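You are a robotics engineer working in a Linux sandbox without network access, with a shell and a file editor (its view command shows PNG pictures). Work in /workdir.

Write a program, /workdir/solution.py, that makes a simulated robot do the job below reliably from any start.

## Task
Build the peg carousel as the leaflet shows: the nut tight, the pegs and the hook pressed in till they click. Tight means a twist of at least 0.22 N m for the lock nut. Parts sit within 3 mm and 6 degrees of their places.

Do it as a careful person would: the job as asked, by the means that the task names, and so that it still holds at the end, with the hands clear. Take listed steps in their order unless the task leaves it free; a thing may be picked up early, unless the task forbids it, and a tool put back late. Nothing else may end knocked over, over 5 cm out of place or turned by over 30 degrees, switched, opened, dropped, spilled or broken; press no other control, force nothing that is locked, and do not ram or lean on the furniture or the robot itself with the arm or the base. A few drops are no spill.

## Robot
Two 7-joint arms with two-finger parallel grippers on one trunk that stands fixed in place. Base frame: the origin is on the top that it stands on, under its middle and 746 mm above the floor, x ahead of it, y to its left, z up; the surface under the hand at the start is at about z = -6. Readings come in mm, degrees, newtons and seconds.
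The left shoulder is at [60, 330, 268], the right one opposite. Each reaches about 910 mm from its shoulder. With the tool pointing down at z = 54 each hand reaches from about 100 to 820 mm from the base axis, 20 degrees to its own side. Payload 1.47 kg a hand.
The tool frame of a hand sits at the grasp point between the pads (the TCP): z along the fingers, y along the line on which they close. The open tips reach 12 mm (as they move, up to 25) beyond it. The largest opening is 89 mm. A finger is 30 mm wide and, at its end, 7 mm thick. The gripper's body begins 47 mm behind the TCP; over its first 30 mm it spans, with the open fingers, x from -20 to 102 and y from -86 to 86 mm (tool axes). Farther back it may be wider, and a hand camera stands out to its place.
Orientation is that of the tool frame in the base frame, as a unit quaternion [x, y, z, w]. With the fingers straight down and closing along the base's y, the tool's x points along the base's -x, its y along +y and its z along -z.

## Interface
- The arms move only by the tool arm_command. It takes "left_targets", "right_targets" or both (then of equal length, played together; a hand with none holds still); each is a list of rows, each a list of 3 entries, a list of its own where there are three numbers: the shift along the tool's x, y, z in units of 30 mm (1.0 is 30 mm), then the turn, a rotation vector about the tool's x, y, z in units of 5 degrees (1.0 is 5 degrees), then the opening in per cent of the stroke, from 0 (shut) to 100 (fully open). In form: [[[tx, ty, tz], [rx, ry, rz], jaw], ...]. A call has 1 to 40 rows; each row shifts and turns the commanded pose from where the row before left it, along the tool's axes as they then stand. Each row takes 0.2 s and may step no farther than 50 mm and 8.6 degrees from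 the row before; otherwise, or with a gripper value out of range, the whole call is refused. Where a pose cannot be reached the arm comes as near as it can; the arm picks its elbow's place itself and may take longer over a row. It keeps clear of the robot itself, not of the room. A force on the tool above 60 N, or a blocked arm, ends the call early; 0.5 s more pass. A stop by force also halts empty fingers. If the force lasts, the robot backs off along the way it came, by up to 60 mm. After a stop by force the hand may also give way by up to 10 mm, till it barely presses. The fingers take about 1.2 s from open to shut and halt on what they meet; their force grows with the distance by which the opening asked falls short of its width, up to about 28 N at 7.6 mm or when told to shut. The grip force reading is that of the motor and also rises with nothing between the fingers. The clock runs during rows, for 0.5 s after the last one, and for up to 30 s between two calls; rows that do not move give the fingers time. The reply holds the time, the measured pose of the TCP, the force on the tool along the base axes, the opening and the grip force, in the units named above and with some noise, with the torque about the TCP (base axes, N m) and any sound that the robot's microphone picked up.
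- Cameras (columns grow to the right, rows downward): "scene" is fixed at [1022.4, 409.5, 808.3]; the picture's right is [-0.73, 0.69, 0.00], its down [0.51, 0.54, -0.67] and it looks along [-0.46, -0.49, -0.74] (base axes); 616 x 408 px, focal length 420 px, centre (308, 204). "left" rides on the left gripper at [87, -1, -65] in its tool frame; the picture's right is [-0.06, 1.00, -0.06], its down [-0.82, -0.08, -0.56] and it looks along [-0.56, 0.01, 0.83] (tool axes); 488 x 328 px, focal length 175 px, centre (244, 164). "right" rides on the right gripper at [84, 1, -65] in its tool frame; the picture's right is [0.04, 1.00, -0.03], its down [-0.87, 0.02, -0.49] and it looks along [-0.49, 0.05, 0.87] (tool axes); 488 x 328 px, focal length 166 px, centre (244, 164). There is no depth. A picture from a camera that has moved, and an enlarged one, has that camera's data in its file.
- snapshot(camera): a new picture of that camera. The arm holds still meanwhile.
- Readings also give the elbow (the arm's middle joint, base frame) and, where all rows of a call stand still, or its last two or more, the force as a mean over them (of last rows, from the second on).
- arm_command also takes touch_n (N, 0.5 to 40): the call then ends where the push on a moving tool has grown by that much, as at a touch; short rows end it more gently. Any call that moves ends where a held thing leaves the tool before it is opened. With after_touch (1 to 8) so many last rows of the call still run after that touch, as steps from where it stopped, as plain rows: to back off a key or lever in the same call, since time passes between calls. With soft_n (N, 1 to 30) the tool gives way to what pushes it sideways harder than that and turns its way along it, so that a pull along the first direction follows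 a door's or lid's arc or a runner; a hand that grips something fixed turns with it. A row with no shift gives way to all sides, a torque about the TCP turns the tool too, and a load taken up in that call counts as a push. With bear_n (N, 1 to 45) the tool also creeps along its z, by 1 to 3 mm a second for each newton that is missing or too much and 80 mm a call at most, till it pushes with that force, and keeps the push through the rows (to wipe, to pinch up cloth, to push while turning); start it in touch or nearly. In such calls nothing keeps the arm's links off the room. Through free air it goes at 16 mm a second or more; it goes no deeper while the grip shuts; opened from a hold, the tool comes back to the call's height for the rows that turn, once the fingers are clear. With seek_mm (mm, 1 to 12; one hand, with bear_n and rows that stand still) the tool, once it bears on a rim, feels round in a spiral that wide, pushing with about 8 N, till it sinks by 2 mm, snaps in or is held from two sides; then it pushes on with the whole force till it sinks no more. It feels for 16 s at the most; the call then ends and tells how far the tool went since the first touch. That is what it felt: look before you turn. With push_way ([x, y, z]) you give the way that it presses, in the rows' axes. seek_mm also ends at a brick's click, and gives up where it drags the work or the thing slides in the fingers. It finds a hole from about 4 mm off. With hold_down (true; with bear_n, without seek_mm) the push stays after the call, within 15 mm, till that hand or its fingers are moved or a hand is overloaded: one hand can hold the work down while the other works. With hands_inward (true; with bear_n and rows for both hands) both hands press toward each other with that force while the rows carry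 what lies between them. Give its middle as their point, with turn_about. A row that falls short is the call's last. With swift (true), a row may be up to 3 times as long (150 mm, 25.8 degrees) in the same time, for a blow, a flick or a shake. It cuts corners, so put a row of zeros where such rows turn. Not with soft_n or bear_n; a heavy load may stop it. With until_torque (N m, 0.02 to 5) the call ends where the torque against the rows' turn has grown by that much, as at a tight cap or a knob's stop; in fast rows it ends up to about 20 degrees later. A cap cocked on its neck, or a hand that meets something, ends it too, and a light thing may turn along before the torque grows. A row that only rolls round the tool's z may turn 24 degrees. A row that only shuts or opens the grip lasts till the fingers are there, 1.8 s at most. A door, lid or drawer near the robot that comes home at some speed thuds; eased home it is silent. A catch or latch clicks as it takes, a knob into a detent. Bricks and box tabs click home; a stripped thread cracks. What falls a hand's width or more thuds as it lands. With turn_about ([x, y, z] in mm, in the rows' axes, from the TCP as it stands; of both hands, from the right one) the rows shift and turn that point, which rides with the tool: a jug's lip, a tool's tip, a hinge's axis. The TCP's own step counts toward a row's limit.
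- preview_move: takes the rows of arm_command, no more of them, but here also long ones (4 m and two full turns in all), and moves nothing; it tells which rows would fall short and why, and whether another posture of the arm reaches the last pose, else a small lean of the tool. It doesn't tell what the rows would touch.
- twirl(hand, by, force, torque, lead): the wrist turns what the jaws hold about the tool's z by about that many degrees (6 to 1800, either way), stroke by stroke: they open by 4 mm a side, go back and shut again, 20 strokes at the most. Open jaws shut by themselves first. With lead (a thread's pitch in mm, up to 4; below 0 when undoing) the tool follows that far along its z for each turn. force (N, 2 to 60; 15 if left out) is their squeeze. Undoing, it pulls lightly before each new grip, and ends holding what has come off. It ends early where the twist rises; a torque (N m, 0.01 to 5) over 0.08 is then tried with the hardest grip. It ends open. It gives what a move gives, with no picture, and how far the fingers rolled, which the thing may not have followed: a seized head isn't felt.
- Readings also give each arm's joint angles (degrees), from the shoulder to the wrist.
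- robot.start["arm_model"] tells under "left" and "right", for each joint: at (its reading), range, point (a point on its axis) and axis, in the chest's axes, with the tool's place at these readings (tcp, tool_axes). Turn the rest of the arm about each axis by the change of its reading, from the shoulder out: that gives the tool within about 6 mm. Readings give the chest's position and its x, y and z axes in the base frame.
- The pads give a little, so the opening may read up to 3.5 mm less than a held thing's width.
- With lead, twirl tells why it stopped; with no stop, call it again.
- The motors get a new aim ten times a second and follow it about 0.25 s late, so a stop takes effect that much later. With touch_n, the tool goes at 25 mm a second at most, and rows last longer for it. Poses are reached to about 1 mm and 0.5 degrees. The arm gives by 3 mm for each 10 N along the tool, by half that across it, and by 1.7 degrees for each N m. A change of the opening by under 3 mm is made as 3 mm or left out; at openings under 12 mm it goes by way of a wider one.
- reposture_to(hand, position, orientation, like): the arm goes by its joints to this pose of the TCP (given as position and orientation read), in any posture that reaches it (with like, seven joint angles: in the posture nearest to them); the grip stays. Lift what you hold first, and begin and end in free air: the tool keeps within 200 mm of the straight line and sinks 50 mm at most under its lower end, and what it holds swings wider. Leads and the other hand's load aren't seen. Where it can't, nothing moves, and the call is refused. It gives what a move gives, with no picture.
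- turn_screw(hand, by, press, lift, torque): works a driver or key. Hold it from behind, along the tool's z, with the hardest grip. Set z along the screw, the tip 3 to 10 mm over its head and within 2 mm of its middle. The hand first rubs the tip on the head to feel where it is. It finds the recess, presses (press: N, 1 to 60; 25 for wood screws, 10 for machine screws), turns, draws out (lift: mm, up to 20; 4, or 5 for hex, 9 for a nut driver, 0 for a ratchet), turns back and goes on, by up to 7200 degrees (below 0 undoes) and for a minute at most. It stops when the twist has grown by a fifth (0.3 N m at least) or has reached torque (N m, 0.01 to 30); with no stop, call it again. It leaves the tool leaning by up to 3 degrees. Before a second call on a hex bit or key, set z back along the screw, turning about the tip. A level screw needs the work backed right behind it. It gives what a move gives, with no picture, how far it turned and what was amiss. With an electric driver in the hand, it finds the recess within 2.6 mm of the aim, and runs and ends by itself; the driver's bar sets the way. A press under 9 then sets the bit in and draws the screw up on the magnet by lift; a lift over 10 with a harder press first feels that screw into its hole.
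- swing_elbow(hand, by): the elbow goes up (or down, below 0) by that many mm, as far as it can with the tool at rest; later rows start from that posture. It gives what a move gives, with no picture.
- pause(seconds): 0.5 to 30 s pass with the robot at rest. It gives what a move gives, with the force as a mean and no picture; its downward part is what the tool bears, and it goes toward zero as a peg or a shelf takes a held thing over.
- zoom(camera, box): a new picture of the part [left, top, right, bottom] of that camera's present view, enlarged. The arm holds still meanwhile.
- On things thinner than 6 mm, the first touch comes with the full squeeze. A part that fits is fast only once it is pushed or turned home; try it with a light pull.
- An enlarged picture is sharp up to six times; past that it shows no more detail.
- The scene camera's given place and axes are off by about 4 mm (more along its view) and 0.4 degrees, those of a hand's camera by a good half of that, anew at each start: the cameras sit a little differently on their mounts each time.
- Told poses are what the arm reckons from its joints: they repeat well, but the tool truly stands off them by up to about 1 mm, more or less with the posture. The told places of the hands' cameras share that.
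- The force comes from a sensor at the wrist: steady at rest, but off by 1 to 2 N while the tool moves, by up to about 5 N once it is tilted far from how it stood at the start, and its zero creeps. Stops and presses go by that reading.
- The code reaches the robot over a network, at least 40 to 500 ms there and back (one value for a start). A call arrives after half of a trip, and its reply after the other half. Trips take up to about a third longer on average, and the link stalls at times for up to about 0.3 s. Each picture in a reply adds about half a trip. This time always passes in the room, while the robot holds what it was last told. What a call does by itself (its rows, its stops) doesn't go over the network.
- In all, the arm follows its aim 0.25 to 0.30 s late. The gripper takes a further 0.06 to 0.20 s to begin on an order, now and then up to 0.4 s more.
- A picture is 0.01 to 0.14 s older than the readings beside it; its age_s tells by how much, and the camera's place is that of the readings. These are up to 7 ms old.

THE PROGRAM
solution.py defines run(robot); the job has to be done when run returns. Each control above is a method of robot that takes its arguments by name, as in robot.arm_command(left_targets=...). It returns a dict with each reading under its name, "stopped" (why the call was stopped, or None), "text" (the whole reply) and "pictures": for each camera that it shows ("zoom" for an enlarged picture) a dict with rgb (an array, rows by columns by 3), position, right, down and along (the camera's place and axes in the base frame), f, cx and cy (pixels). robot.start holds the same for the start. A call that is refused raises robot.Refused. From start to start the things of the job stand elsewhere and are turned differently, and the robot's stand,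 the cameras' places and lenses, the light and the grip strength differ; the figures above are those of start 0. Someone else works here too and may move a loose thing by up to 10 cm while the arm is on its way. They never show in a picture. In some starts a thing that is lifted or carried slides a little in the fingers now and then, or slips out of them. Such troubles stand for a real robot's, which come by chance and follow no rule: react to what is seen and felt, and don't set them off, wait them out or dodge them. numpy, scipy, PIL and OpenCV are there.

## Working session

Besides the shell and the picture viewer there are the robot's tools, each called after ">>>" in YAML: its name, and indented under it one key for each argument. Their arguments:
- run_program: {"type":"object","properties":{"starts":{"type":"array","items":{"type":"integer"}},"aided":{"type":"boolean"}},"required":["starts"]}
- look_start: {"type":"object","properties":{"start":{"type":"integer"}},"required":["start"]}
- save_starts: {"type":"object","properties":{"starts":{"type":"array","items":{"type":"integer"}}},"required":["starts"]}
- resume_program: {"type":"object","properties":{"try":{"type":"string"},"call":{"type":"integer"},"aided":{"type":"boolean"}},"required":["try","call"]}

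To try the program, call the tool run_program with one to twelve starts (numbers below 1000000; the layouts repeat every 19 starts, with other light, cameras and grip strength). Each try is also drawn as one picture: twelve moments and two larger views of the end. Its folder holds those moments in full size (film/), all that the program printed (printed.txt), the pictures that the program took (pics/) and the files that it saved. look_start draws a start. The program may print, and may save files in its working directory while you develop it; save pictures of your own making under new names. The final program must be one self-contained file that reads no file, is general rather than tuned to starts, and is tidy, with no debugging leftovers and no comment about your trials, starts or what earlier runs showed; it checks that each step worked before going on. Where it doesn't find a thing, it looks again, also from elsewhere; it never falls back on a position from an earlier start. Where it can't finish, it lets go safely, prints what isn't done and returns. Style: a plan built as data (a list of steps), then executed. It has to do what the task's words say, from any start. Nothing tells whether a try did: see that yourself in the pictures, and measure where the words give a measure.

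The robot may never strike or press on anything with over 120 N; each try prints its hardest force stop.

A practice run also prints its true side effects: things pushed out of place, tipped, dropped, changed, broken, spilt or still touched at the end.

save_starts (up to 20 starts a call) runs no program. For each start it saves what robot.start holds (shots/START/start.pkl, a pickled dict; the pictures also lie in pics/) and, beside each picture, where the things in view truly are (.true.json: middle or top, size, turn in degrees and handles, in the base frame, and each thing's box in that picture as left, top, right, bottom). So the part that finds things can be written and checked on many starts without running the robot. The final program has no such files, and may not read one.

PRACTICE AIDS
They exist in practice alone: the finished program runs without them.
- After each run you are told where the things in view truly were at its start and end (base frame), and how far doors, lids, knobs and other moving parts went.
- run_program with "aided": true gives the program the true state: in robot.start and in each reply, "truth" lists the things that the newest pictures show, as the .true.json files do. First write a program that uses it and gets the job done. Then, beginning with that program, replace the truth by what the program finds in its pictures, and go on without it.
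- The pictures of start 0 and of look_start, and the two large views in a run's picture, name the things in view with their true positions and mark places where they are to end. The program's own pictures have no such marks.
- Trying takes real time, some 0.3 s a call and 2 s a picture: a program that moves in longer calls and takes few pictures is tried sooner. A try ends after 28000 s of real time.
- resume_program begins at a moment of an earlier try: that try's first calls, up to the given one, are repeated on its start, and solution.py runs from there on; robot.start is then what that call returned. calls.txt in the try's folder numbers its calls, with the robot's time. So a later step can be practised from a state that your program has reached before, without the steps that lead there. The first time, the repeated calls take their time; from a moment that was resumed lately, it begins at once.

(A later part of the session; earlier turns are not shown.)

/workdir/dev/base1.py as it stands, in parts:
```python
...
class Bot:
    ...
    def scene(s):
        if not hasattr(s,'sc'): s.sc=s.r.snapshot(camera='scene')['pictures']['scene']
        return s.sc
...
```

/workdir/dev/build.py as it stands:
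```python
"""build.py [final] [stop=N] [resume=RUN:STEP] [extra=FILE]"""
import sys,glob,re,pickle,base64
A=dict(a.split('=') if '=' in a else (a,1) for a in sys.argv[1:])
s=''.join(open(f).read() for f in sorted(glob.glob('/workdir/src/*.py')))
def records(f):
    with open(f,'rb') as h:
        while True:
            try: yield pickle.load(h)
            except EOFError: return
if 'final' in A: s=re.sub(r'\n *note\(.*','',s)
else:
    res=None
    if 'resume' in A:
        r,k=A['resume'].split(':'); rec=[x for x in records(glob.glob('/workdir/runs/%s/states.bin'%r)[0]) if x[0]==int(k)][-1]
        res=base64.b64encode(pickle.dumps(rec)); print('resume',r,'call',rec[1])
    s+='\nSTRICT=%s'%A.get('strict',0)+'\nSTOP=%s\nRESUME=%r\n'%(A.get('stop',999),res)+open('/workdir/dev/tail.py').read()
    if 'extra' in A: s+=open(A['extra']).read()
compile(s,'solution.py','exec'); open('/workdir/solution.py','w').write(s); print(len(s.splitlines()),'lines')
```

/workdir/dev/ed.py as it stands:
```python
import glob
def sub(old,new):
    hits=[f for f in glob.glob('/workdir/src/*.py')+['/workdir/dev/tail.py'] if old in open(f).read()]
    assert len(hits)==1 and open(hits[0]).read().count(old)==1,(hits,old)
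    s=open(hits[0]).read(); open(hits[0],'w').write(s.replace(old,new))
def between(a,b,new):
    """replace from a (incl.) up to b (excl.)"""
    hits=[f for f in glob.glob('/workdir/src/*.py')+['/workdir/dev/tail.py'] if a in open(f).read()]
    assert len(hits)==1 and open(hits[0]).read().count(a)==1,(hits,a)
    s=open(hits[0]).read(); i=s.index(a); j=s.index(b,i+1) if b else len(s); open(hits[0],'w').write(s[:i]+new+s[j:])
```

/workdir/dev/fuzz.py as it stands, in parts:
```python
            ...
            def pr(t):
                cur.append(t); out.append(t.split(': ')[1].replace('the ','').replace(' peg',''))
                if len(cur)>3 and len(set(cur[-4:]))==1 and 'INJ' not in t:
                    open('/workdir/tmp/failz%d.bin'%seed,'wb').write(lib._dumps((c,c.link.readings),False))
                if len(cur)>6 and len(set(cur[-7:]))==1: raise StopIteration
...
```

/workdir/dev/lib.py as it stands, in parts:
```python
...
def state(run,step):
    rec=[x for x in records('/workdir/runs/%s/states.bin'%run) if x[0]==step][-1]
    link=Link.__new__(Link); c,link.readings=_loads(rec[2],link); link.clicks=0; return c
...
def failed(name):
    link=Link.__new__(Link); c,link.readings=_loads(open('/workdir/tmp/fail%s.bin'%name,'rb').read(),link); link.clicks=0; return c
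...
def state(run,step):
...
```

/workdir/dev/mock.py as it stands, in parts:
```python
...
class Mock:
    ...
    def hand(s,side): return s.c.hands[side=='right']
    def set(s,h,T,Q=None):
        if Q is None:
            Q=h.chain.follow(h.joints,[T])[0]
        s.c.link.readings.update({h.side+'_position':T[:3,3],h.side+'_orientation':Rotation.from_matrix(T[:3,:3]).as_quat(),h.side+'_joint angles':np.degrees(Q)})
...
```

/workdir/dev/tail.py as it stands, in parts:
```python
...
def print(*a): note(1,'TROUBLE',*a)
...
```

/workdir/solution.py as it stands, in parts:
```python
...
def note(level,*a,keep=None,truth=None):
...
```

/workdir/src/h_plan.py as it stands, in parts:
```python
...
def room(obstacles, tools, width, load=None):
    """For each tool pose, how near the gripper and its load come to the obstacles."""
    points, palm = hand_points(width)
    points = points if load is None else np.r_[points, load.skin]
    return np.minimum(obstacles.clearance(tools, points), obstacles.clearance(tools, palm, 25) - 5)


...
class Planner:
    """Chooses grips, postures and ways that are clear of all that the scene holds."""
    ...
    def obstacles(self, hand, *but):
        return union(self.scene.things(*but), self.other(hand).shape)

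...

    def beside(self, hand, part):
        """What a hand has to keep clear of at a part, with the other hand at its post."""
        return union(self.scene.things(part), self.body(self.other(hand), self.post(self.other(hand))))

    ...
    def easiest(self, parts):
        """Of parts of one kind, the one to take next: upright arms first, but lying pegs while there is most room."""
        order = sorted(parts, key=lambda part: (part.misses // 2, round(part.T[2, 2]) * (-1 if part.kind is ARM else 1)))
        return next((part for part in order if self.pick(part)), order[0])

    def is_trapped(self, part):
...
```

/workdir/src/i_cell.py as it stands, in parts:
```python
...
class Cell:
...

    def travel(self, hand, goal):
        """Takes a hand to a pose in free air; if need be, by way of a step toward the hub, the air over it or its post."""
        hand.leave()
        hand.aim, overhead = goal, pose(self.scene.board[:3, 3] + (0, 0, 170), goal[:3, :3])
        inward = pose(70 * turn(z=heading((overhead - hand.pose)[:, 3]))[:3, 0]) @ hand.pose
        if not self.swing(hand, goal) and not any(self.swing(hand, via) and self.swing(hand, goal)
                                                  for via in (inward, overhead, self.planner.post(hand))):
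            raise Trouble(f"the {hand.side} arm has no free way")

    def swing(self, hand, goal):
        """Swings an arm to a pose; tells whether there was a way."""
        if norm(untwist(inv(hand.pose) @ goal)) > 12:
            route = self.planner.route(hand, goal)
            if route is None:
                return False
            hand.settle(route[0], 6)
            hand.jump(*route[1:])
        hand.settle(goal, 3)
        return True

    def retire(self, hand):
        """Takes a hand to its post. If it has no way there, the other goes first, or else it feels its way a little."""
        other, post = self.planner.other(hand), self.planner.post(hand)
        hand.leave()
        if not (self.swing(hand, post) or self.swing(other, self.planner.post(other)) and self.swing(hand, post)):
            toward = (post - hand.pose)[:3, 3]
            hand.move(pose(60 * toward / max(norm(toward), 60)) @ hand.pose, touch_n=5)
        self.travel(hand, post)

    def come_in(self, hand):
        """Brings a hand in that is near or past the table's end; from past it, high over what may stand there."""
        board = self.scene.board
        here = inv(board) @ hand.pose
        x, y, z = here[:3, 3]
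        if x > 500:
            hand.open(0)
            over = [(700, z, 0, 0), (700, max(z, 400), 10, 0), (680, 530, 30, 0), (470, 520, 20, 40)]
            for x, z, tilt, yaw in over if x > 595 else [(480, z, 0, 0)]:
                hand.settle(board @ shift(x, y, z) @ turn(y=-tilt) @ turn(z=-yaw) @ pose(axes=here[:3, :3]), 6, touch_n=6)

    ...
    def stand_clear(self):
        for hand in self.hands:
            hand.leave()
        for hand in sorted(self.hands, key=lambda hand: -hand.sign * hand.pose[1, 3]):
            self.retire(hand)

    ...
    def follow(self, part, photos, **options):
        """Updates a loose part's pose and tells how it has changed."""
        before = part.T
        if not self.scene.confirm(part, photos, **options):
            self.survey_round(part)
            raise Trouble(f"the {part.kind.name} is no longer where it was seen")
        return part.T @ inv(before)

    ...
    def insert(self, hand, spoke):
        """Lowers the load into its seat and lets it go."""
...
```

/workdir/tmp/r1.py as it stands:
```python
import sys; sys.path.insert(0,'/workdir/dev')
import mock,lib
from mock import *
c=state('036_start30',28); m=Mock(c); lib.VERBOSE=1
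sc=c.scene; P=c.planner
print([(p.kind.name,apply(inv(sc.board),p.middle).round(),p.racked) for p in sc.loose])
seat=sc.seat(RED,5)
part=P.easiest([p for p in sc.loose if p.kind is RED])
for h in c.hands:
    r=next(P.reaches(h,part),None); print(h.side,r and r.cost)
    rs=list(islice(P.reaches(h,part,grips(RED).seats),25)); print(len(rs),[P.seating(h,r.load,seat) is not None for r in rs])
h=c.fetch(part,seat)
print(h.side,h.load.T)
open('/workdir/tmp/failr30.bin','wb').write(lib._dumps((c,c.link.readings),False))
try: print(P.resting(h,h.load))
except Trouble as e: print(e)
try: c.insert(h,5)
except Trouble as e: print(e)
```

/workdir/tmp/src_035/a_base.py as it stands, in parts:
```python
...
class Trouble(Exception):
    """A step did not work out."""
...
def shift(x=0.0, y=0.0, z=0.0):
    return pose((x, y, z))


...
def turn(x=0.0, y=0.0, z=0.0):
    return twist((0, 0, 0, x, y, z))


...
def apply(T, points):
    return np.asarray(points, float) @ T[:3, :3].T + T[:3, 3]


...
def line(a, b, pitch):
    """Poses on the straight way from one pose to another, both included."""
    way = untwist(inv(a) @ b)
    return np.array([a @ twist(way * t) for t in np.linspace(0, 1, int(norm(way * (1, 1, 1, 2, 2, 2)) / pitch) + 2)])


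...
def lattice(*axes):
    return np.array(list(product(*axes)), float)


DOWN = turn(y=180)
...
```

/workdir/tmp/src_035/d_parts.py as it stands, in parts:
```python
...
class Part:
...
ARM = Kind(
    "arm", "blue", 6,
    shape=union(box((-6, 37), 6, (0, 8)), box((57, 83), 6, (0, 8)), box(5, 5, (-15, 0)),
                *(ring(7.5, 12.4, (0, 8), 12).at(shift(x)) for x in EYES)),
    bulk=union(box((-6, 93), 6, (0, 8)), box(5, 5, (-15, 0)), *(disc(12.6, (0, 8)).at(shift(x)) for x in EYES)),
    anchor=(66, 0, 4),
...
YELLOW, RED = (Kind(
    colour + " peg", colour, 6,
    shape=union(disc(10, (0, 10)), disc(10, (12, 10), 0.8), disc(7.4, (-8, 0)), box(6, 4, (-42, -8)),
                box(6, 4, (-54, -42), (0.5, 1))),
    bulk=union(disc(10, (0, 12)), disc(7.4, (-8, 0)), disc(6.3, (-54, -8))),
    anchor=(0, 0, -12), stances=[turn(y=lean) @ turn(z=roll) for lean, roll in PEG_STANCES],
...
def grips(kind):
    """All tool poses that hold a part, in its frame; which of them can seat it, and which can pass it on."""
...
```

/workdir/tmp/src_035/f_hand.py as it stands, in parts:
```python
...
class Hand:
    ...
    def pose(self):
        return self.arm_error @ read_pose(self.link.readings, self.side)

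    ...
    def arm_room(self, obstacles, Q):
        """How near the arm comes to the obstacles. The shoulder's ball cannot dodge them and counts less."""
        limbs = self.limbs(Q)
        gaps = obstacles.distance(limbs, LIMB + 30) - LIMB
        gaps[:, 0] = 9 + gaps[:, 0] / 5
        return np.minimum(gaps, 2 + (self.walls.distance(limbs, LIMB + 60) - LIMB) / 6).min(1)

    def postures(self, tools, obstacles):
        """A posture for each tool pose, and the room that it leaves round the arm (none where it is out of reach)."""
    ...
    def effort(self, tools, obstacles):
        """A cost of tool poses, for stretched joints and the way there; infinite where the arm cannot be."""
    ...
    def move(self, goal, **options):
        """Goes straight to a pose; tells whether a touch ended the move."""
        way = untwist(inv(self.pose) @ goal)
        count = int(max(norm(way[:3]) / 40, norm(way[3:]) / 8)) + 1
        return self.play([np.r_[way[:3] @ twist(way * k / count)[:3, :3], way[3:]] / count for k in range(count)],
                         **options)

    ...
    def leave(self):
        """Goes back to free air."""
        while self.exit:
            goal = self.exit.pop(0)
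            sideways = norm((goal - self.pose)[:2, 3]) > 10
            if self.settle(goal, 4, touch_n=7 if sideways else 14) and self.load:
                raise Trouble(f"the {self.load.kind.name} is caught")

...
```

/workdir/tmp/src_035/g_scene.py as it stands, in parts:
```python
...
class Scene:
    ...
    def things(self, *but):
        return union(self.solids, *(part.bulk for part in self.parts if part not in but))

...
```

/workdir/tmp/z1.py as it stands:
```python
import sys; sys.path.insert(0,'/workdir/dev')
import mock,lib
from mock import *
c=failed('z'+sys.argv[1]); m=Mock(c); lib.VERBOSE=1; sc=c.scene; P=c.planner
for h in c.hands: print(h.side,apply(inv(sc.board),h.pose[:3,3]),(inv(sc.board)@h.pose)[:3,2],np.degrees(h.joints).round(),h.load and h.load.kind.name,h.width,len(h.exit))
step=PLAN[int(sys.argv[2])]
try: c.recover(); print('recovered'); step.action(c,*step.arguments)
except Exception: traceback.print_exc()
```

```bash
cd /workdir && export OMP_NUM_THREADS=1 OPENBLAS_NUM_THREADS=1; cat > tmp/z2.py <<'E'
import sys; sys.path.insert(0,'/workdir/dev')
import mock,lib
from mock import *
c=failed(sys.argv[1]); m=Mock(c); lib.VERBOSE=1; sc=c.scene; P=c.planner; hand=c.hands[1]
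ob=P.obstacles(hand); oth=c.hands[0].shape
print(len(sc.furniture[0].poses))
for step in lattice((-50,0,50),(-50,0,50),(-20,0,40)):
    path=np.array([pose(sc.board[:3,:3]@step*t)@hand.pose for t in np.linspace(0,1,6)])
    print(step,room(oth,path,hand.width,hand.load).round(),room(sc.things(),path,hand.width,hand.load).round(),hand.arm_room(ob,hand.chain.follow(hand.joints,path)).round())
E
python tmp/z2.py z11; sed -n 125,150p src/b_shapes.py
```

```text
3
[-50. -50. -20.] [ 6.  4. -1. -1.  9. 19.] [16. 12.  8.  4.  0. -4.] [12. 12. 12. 12. 12. 12.]
[-50. -50.   0.] [ 6.  2. -3. -8. -1.  6.] [16. 16. 16. 16. 16. 16.] [12. 12. 12. 12. 12. 12.]
[-50. -50.  40.] [ 6. -0. -8. -8. -7. -2.] [16. 20. 20. 20. 20. 20.] [12. 12. 12. 12. 12. 12.]
[-50.   0. -20.] [ 6. 11. 12. 17. 19. 20.] [16. 12.  8.  4.  0. -4.] [12. 12. 12. 12. 12. 12.]
[-50.   0.   0.] [6. 8. 4. 7. 3. 8.] [16. 16. 16. 16. 16. 16.] [12. 12. 12. 12. 12. 12.]
[-50.   0.  40.] [ 6.  3. -4. -6. -6. -6.] [16. 20. 20. 20. 20. 20.] [12. 12. 12. 12. 12. 12.]
[-50.  50. -20.] [ 6.  8. 14. 20. 20. 20.] [16. 12.  8.  7. 16. 20.] [12. 12. 12. 12. 12. 12.]
[-50.  50.   0.] [ 6.  5.  8. 17. 20. 20.] [16. 16. 16. 17. 20. 20.] [12. 12. 12. 12. 12. 12.]
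[-50.  50.  40.] [ 6. -2. -0.  8. 18. 20.] [16. 20. 20. 20. 20. 20.] [12. 12. 12. 12. 12. 12.]
[  0. -50. -20.] [ 6.  2. -3.  4.  6. -1.] [16. 12.  8.  2. -4. -4.] [12. 12. 12. 12. 12. 12.]
[  0. -50.   0.] [ 6.  0. -8. -4. -3. -5.] [16. 16. 13.  5.  4.  4.] [12. 12. 12. 12. 12. 12.]
[  0. -50.  40.] [ 6. -5. -8. -7. -7. -9.] [16. 20. 20. 20. 20. 20.] [12. 12. 12. 12. 12. 12.]
[  0.   0. -20.] [ 6.  8. 11. 13. 14. 16.] [16. 12.  8.  4.  0. -4.] [12. 12. 12. 12. 12. 12.]
[0. 0. 0.] [6. 6. 6. 6. 6. 6.] [16. 16. 16. 16. 16. 16.] [12. 12. 12. 12. 12. 12.]
[ 0.  0. 40.] [ 6. -1. -7. -8. -8. -8.] [16. 20. 20. 20. 20. 20.] [12. 12. 12. 12. 12. 12.]
[  0.  50. -20.] [ 6.  8. 12. 20. 20. 20.] [16. 12.  8.  7. 16. 20.] [12. 12. 12. 12. 12. 12.]
[ 0. 50.  0.] [ 6.  4.  5. 12. 20. 20.] [16. 16. 16. 17. 20. 20.] [12. 12. 12. 12. 12. 12.]
[ 0. 50. 40.] [ 6. -1. -0.  3. 10. 13.] [16. 20. 20. 20. 20. 20.] [12. 12. 12. 12. 12. 12.]
[ 50. -50. -20.] [ 6.  2.  8.  3. -1. -9.] [16. 12.  8.  4.  8. 18.] [12. 12. 12. 12. 12.  4.]
[ 50. -50.   0.] [ 6.  2.  3. -3. -9. -8.] [16. 16. 16. 16. 18. 20.] [12. 12. 12. 12. 12.  5.]
[ 50. -50.  40.] [  6.  -3.  -7.  -5.  -8. -13.] [16. 20. 20. 20. 20. 20.] [12. 12. 12. 12. 12.  8.]
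[ 50.   0. -20.] [ 6.  9. 16. 20. 20. 20.] [16. 12.  8.  4.  8. 18.] [12. 12. 12. 12. 12. 12.]
[50.  0.  0.] [ 6.  7. 13. 18. 20. 20.] [16. 16. 16. 16. 18. 20.] [12. 12. 12. 12. 12. 12.]
[50.  0. 40.] [6. 5. 6. 1. 3. 0.] [16. 20. 20. 20. 20. 20.] [12. 12. 12. 12. 12. 12.]
[ 50.  50. -20.] [ 6. 14. 20. 20. 20. 20.] [16. 12.  8.  7. 18. 20.] [12. 12. 12. 12. 12. 12.]
[50. 50.  0.] [ 6. 11. 20. 20. 20. 20.] [16. 16. 16. 17. 20. 20.] [12. 12. 12. 12. 12. 12.]
[50. 50. 40.] [ 6.  6. 10. 14. 14. 12.] [16. 20. 20. 20. 20. 20.] [12. 12. 12. 12. 12. 12.]
# The arm, as balls of radius LIMB: from a joint, so far along one joint's axis and so far outward along another's.
LIMB = 50
LIMBS = np.array([(1, 2, far, 1, out) for far, out in ((0, -82), (45, -82), (92, -80), (100, -35),
                                                       (130, 0), (190, 0), (260, -10))]
                 + [(3, 3, 0, 3, out) for out in (-15, 72)]
                 + [(5, 4, far, 3, out) for far, out in ((-265, 72), (-265, 0), (-200, 0), (-140, 0))]
                 + [(5, 4, far, 5, out) for far, out in ((-70, 35), (0, 35), (0, -10))] + [(6, 6, -115, 6, 0)])

# The gripper, in the tool's frame.
STROKE = 88.8
PALM = union(box((-21, 28), 51, (-100, -47)), box(37, 51, (-155, -100)), box((-56, -32), 17, (-120, -82)),
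             box((74, 112), 18, (-100, -64)), box((28, 84), 18, (-124, -90)), box(40, (-40, 52), (-190, -155)),
             disc(50, (-300, -190)))
PALM_POINTS = np.r_[PALM[:5].skin(18), PALM[5:].skin(40)]


def tip(width):
    """How far the fingertips reach beyond the TCP at this opening."""
    return np.sqrt(54.7 ** 2 - (35 - (88.9 - width) / 2) ** 2) - 30


def on_tiptoe(tilt, width):
    """The tool's pose when it leans about its closing line, with the lowest edge of the fingertips at the origin."""
    return DOWN @ turn(y=tilt) @ shift(16 * np.sign(tilt), 0, -tip(width))
```

```bash
cd /workdir && export OMP_NUM_THREADS=1 OPENBLAS_NUM_THREADS=1; cut -c1-420 tmp/fz.out | tail -n +12; python - <<'E'
import sys; sys.path.insert(0,'dev')
from ed import *
between('''    def travel(self, hand, goal):''','''    def swing(self''','''    def travel(self, hand, goal):
        """Takes a hand to a pose in free air; if need be, by steps aside and by way of the air over the hub or its post."""
        hand.leave()
        hand.aim, overhead = goal, pose(self.scene.board[:3, 3] + (0, 0, 170), goal[:3, :3])
        if self.swing(hand, goal):
            return
        post = self.planner.post(hand)
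        for _ in range(5):
            if self.swing(hand, overhead) or self.swing(hand, post):
                break
            hand.move(self.planner.sidestep(hand), touch_n=5)
        if not (self.swing(hand, goal) or self.swing(hand, post) and self.swing(hand, goal)):
            raise Trouble(f"the {hand.side} arm has no free way")

''')
between('''    def retire(self, hand):''','''    def come_in(self''','''    def retire(self, hand):
        """Takes a hand to its post. If it has no straight way there, the other goes to its own first."""
        other, post = self.planner.other(hand), self.planner.post(hand)
        hand.leave()
        if not self.swing(hand, post):
            self.swing(other, self.planner.post(other))
        self.travel(hand, post)

''')
sub('''    def beside(self, hand, part):''','''    def sidestep(self, hand):
        """The end of a short straight move that gives a hand more room and brings it nearer to its post."""
        obstacles, post = self.obstacles(hand), self.post(hand)

        def worth(end):
            path = line(hand.pose, end, 8)[1:]
            gaps = np.minimum(room(obstacles, path, hand.width, hand.load), 2 * hand.postures(path, obstacles)[1])
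            return 5 * min(gaps.min(), 3) + gaps[-1] - norm((end - post)[:3, 3]) / 10

        return max((pose(apply(turn(z=yaw), (60, 0, rise))) @ hand.pose
                    for yaw, rise in product(range(0, 360, 30), (-15, 0, 60))), key=worth)

    def beside(self, hand, part):''')
E
python tmp/z1.py 11 28 2>&1 | tail -8; python tmp/r1.py | tail -1
cat > tmp/z3.py <<'E'
import sys; sys.path.insert(0,'/workdir/dev')
import mock,lib
from mock import *
rng=np.random.default_rng(1); n=[0]
_s=Planner.sidestep
def ss(s,h): n[0]+=1; return _s(s,h)
Planner.sidestep=ss; res=[]; t0=time.time()
while time.time()-t0<400:
    run=rng.choice(sorted(glob.glob('runs/036_*'))).split('/')[-1]
    c=state(run,28); Mock(c); c.stand_clear(); sc=c.scene; P=c.planner; k=rng.integers(2); hand=c.hands[k]; t=grips(RED); ob=P.obstacles(hand)
    g=rng.choice(np.flatnonzero(t.seats)); load=Part(RED,inv(t.tools[g]),RED.pinches[0])
    for _ in range(300):
        T=sc.board@shift(rng.uniform(100,380)*(1 if k else -1),rng.uniform(-130,160),rng.uniform(20,130))@turn(z=rng.uniform(0,360))@turn(x=rng.uniform(0,35))@turn(z=rng.uniform(0,360))@DOWN
        if 1<room(ob,T,20,load)[0]<15 and np.isfinite(hand.effort(T,ob))[0]: break
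    else: continue
    c.link.robot.set(hand,inv(hand.arm_error)@T,hand.postures(T,ob)[0][0]); c.link.readings[hand.side+'_gripper_width']=20; hand.load=load; hand.jaw=0
    n[0]=0
    try: c.travel(hand,P.post(hand)); res.append(n[0])
    except Trouble: res.append('F'); print(run,k,apply(inv(sc.board),T[:3,3]),apply(inv(sc.board),hand.pose[:3,3]))
print(res)
E
python tmp/z3.py
```

```text
15 129 165s most 5 inj 23 arm has to be taken anew x1
left [299.85   9.24 263.42] [-0.62 -0.01 -0.79] [ 4. 12.  1. 91. 38. 83. 77.] None 28 0
right [297.8   98.69 100.72] [ 0.07 -0.25 -0.97] [ 53.  29.  -1.  90. -14.  52.  58.] red peg 20 0
recovered
take red peg [200.27  11.89 -20.98] right cost 2.0 w 20 36 tilt 0.0 2 1
lowered -0.5 [-0.  0.] [ 0.3 -0.3  0.1]
lowered -0.5 [0. 0.] [-0.1 -1.3 -0.3]
036_start21 0 [-180.46  114.21   22.01] [-122.01  127.77   22.01]
[0, 0, 0, 0, 0, 0, 0, 0, 0, 0, 0, 0, 0, 0, 0, 0, 0, 0, 0, 0, 0, 0, 0, 0, 0, 0, 0, 0, 0, 0, 0, 0, 0, 0, 0, 0, 0, 0, 0, 0, 0, 0, 0, 0, 0, 0, 0, 0, 0, 0, 0, 0, 0, 0, 0, 0, 0, 0, 0, 0, 0, 0, 0, 0, 0, 0, 0, 0, 0, 0, 0, 0, 0, 0, 0, 0, 0, 0, 0, 0, 0, 0, 0, 0, 0, 0, 0, 0, 0, 0, 0, 0, 0, 0, 0, 0, 0, 0, 0, 0, 0, 0, 0, 0, 0, 0, 0, 0, 0, 0, 0, 0, 0, 0, 0, 0, 0, 0, 0, 0, 0, 0, 0, 0, 0, 0, 0, 0, 0, 0, 0, 0, 0, 0, 0, 0, 0, 0, 0, 0, 0, 0, 0, 0, 0, 0, 0, 0, 0, 0, 0, 0, 0, 0, 1, 1, 0, 0, 0, 0, 0, 0, 0, 0, 0, 0, 0, 0, 0, 0, 0, 0, 0, 0, 0, 0, 0, 0, 0, 0, 0, 0, 0, 0, 0, 0, 0, 0, 0, 0, 0, 0, 0, 0, 0, 0, 0, 0, 0, 0, 0, 0, 0, 0, 0, 0, 0, 0, 0, 0, 0, 1, 0, 0, 0, 0, 0, 0, 0, 0, 0, 0, 0, 0, 0, 0, 0, 0, 0, 0, 0, 0, 0, 0, 0, 0, 0, 0, 0, 0, 0, 0, 0, 0, 0, 0, 0, 0, 0, 0, 0, 0, 0, 0, 0, 0, 0, 0, 0, 0, 0, 0, 0, 0, 0, 0, 0, 0, 0, 0, 0, 0, 0, 0, 0, 0, 0, 0, 0, 0, 0, 0, 0, 0, 0, 0, 0, 0, 0, 0, 0, 0, 0, 0, 0, 0, 0, 0, 0, 0, 0, 0, 0, 0, 0, 0, 0, 0, 0, 0, 0, 0, 0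, 0, 0, 0, 0, 0, 0, 0, 0, 0, 0, 0, 0, 0, 0, 0, 0, 0, 0, 0, 0, 0, 0, 0, 0, 0, 0, 0, 0, 0, 0, 0, 0, 0, 0, 0, 0, 0, 0, 0, 0, 0, 0, 0, 0, 0, 0, 0, 0, 0, 0, 0, 0, 0, 0, 0, 0, 0, 0, 0, 0, 0, 0, 0, 0, 0, 0, 0, 0, 0, 0, 0, 0, 0, 0, 0, 0, 0, 0, 0, 0, 0, 1, 0, 0, 0, 0, 0, 0, 0, 0, 0, 0, 0, 0, 0, 0, 0, 0, 0, 0, 0, 1, 0, 0, 0, 0, 0, 0, 0, 0, 0, 0, 0, 0, 0, 0, 0, 0, 0, 0, 0, 0, 0, 0, 0, 0, 0, 0, 0, 0, 0, 0, 0, 0, 0, 0, 0, 0, 0, 0, 0, 0, 0, 0, 0, 0, 0, 0, 0, 0, 0, 0, 0, 0, 0, 0, 0, 0, 0, 0, 0, 0, 0, 0, 0, 0, 0, 0, 0, 0, 0, 0, 0, 0, 0, 0, 0, 0, 0, 0, 0, 0, 0, 0, 0, 0, 0, 0, 0, 0, 0, 0, 0, 0, 0, 0, 0, 0, 0, 0, 0, 0, 0, 0, 0, 0, 0, 0, 0, 0, 0, 0, 0, 0, 0, 0, 0, 0, 0, 0, 0, 0, 0, 1, 0, 0, 0, 0, 0, 0, 0, 0, 1, 0, 0, 0, 0, 0, 0, 0, 0, 0, 0, 0, 0, 0, 0, 0, 0, 0, 0, 0, 0, 0, 0, 0, 0, 0, 0, 0, 0, 0, 0, 0, 0, 0, 0, 0, 0, 0, 0, 0, 0, 0, 0, 0, 1, 0, 0, 0, 0, 0, 0, 0, 0, 0, 0, 0, 0, 0, 0, 0, 0, 0, 0, 0, 0, 0, 'F', 0, 0, 0, 0, 0, 0, 0, 0, 0, 0, 0, 0, 1, 0, 0, 0, 0, 1, 0, 0, 0, 0, 0, 0, 0, 0, 0, 0, 0, 0, 0, 0, 0, 0, 0, 0, 0, 0, 0, 0, 0, 0, 0, 0, 0, 0, 0, 0, 0, 0, 0, 0, 0, 0, 0, 0, 0, 0, 0, 0, 0, 0, 0, 0, 0, 0, 0, 0, 0, 0, 0, 0, 0, 0, 0, 0, 0, 0, 0, 0, 0, 0, 0, 0, 0, 0, 0, 0, 0, 0, 0, 0, 0, 0, 0, 0, 0, 0, 0, 0, 0, 0, 0, 0, 0, 0, 0, 0, 0, 0, 0, 0, 0, 0, 0, 0, 0, 0, 0, 0, 0, 0, 0, 0, 0, 0, 0, 0, 0, 0, 0, 0, 0, 0, 0, 0, 0, 0, 0, 0, 0, 0, 0, 0, 0, 0, 0, 0, 0, 0, 0, 0, 0, 0, 0, 0, 0, 0, 0, 0, 0, 0, 0, 0, 0, 0, 0, 0, 0, 0, 0, 0, 0, 0, 0, 0, 0, 0, 0, 0, 0, 0, 0, 0, 0, 0, 0, 0, 0, 0, 0, 0, 0, 0, 0, 0, 0, 0, 0, 0, 0, 0, 0, 1, 0, 0, 0, 0, 0, 0, 0, 0, 0, 0, 0, 0, 0, 0, 0, 0, 0, 0, 0, 0, 0, 0, 0, 0, 0, 0, 0, 0, 0, 0, 0, 0, 0, 0, 0, 0, 0, 0, 0, 0, 0, 0, 0, 0, 0, 0, 0, 0, 0, 0, 0, 0, 0, 0, 0, 0, 0, 0, 0, 0, 0, 0, 0, 0, 0, 0, 0, 0, 0, 0, 0, 0, 0, 0, 0, 0, 0, 0, 0, 0, 0, 0, 0, 0, 0, 0, 0, 0, 0, 0, 0, 0, 0, 0, 0, 0,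 0, 0, 0, 0, 0, 0, 0, 0, 0, 1, 0, 0, 0, 0, 0, 0, 0, 0, 0, 0, 0, 0, 0, 0, 0, 0, 0, 0, 0, 0, 0, 0, 0, 0, 0, 0, 0, 0, 0, 0, 0, 0, 0, 0, 0, 0, 0, 0, 0, 0, 0, 0, 0, 0, 0, 0, 0, 1]
```

```bash
cd /workdir; sed -i "s/out.append(t.split(': ')\[1\]/out.append(t.split(': ')[-1]/" dev/fuzz.py; for f in runs/0[23]*/log.txt; do grep -B4 "TROUBLE.*slipped" $f | grep -E "TROUBLE|arm_co|repost" | cut -c1-150 | sed "s|^|$(echo $f | cut -d/ -f2) |" | grep -B1 TROUBLE | grep -v '^--' | cut -c1-140; done | head -70; cut -c1-420 tmp/fz.out | tail -n +13
```

```text
020_start42 1910  840   TROUBLE set the hook on: the left arm was stopped: stopped (left hand): the held thing left the tool; the commanded 
020_start42 1911  841       arm_co l 1  [632.6 -3.40 154.4] F [0.70 -0.90 -0.50] Tz -0.03 w 0.00 J [22, 32, 3, 89, 22, 47, -70]  
020_start42 1911  841   TROUBLE set the hook on: the hook slipped out of the fingers
020_start44  551  278       repost l 0  [386.4 -257.5 183.1] F [0.00 -1.10 -0.40] Tz -0.01 w 0.00 J [48, 29, 1, 98, 71, 46, 46] stopped (lef
020_start44  551  278   TROUBLE set in arm 6: the arm slipped out of the fingers
020_start44 2657 1115       arm_co l 2  [554.3 -295.6 85.5] F [0.30 0.10 -0.70] Tz 0.00 w 0.00 J [55, 62, -2, 54, -16, 39, -13] stopped in r
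020_start44 2657 1115   TROUBLE set the hook on: the hook slipped out of the fingers
025_start58 1229  504       arm_co l 2 {'touch_n': 14} [552.2 303.2 124.7] F [0.00 -0.40 0.60] Tz 0.01 w 0.00 J [3, 11, 0, 120, 0, 47, 53] s
025_start58 1229  504   TROUBLE set in yellow peg 4: the yellow peg slipped out of the fingers
025_start74 1373  522       repost l 0  [456.3 21.1 192.6] F [-0.20 -0.70 0.20] Tz 0.00 w 0.00 J [33, 8, 4, 112, -1, 59, 3] stopped (left ha
025_start74 1373  522   TROUBLE set in yellow peg 5: the yellow peg slipped out of the fingers
027_start83  370  206       arm_co r 2 {'touch_n': 14} [650.3 -236.8 47.8] F [1.50 0.70 -0.40] Tz 0.10 w 0.00 J [-4, 37, 5, 97, 35, 49, -15]
027_start83  370  206   TROUBLE set in arm 6: the arm slipped out of the fingers
029_start117 1122  435       arm_co l 2 {'touch_n': 14} [506.1 156.3 116.9] F [-0.10 -0.40 0.20] Tz 0.01 w 0.00 J [21, 10, 0, 124, 0, 45, 10
029_start117 1122  435   TROUBLE set in yellow peg 4: the yellow peg slipped out of the fingers
031_start129 2458  950       repost r 0  [540.1 163.3 149.3] F [-0.20 0.50 1.70] Tz 0.00 w 0.00 J [36, 39, 4, 78, 24, 52, 61] stopped (right
031_start129 2458  950   TROUBLE set the hook on: the hook slipped out of the fingers
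031_start129 2583 1013   TROUBLE set the hook on: the right arm was stopped: stopped in row 1 (left hand): the held thing left the tool; the
031_start129 2585 1014       arm_co l 2  [625.6 -63.7 158.3] F [0.00 -1.10 -0.10] Tz 0.03 w 0.00 J [26, 38, 4, 80, 21, 51, 74]  
031_start129 2585 1014   TROUBLE set the hook on: the hook slipped out of the fingers
031_start136 1586  671       arm_co r 2  [610.3 -193.4 85.4] F [0.40 0.00 0.80] Tz 0.03 w 0.00 J [-5, 45, 3, 83, 42, 80, 79] stopped in row 
031_start136 1586  671   TROUBLE set in red peg 1: the red peg slipped out of the fingers
036_start20 1849  669   TROUBLE set in red peg 2: the left arm was stopped: stopped (left hand): the held thing left the tool; the commanded
036_start20 1854  670       repost l 0  [435.8 -111.1 106.9] F [0.20 0.00 -0.50] Tz 0.00 w 0.00 J [51, 25, 0, 104, -4, 46, 94]  
036_start20 1854  670   TROUBLE set in red peg 2: the red peg slipped out of the fingers
036_start30  367  148       repost r 0  [424.1 -395.9 164.1] F [-0.60 1.00 -0.60] Tz 0.08 w 0.00 J [1, 2, 0, 125, -20, 76, -31] stopped (rig
036_start30  367  148   TROUBLE set in arm 2: the arm slipped out of the fingers
16 130 208s most 9 inj 26 hook had to be raked out first x5 | left arm has no free way x4 | yellow has slid too far to be passed on x1
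17 131 268s most 7 inj 26 arm has to be taken anew x3 | yellow had to be raked out first x1 | yellow has to be taken anew x4 | a hook lay in way of yellow x1 | red has to be taken anew x1
```

```bash
cd /workdir && export OMP_NUM_THREADS=1 OPENBLAS_NUM_THREADS=1; python - <<'E'
import sys; sys.path.insert(0,'dev')
from ed import *
sub('''        """Of parts of one kind, the one to take next: upright arms first, but lying pegs while there is most room."""
        order = sorted(parts, key=lambda part: (part.misses // 2, round(part.T[2, 2]) * (-1 if part.kind is ARM else 1)))
''','''        """Of parts of one kind, the one to take next: upright arms first, but lying pegs while there is most room."""
        order = sorted(parts, key=lambda part: (part.misses // 2, round(part.T[2, 2]) * (-1 if part.kind is ARM else 1),
                                                part.racked * norm(part.middle - self.scene.hub[:3, 3])))
''')
E
sleep 420; cut -c1-420 tmp/fz.out | tail -n +15
```

```text
18 151 194s most 12 inj 31 arm had to be raked out first x1 | arm has to be taken anew x1 | red has to be taken anew x3
19 133 281s most 37 inj 15 yellow has to be taken anew x1 | list index out of range x17 | FAIL@30 set in red peg 6: list index out of range[[124.0, 31.0, -52.0]] x1
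```

```bash
cd /workdir && export OMP_NUM_THREADS=1 OPENBLAS_NUM_THREADS=1; cut -c1-420 tmp/fz.out | tail -n +17; pgrep -af fuzz.py
```

```text
20 134 599s most 37 inj 11 arm has to be taken anew x1 | list index out of range x17 | FAIL@9 set in the last arm: list index out of range[[-101.0, 75.0, -55.0]] x1
```

```bash
cd /workdir && export OMP_NUM_THREADS=1 OPENBLAS_NUM_THREADS=1; pkill -f dev/fuzz.py; cp -r src tmp/src_037; python dev/cross.py 'range(1000,1019)' > tmp/cr.out 2>&1; cut -c1-200 tmp/cr.out
```

```text
Still running in the background as job /tmp/bash_jobs.1000/accba93c3bc4 (pid 19465).
```

```bash
cd /workdir && for i in $(seq 55); do pgrep -f dev/cross.py >/dev/null || break; sleep 10; done; cut -c1-200 tmp/cr.out
```

```text
1000 133 46s 
1001 134 83s yellow 6: a red lay in way of yellow
1002 135 60s red 6: a hook lay in way of red
1003 136 67s red 6: a hook lay in way of red
1004 137 61s 
1005 138 75s yellow 6: a red lay in way of yellow | set hook on: no hook is to be seen | FAIL@37 []
1006 139 142s free what lies under rack: a yellow lay in way of red | free what lies under rack: red had to be raked out first
1007 102 35s set hook on: no hook is to be seen | FAIL@37 []
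1008 141 45s 
1009 47 55s 
1010 105 58s yellow 6: a hook lay in way of yellow
1011 106 61s free what lies under rack: yellow had to be raked out first
1012 107 65s yellow 5: a hook lay in way of yellow
1013 51 46s 
1014 71 68s 
1015 129 44s 
1016 130 41s set hook on: no hook is to be seen | FAIL@37 []
1017 131 94s free what lies under rack: yellow had to be raked out first | yellow 6: a hook lay in way of yellow
1018 151 69s red 2: right arm has no free way
```

```bash
cd /workdir && python dev/build.py final && python tmp/lint.py && cp solution.py tmp/final_037.py; grep -c "note(" solution.py
```

```text
2243 lines
0
```

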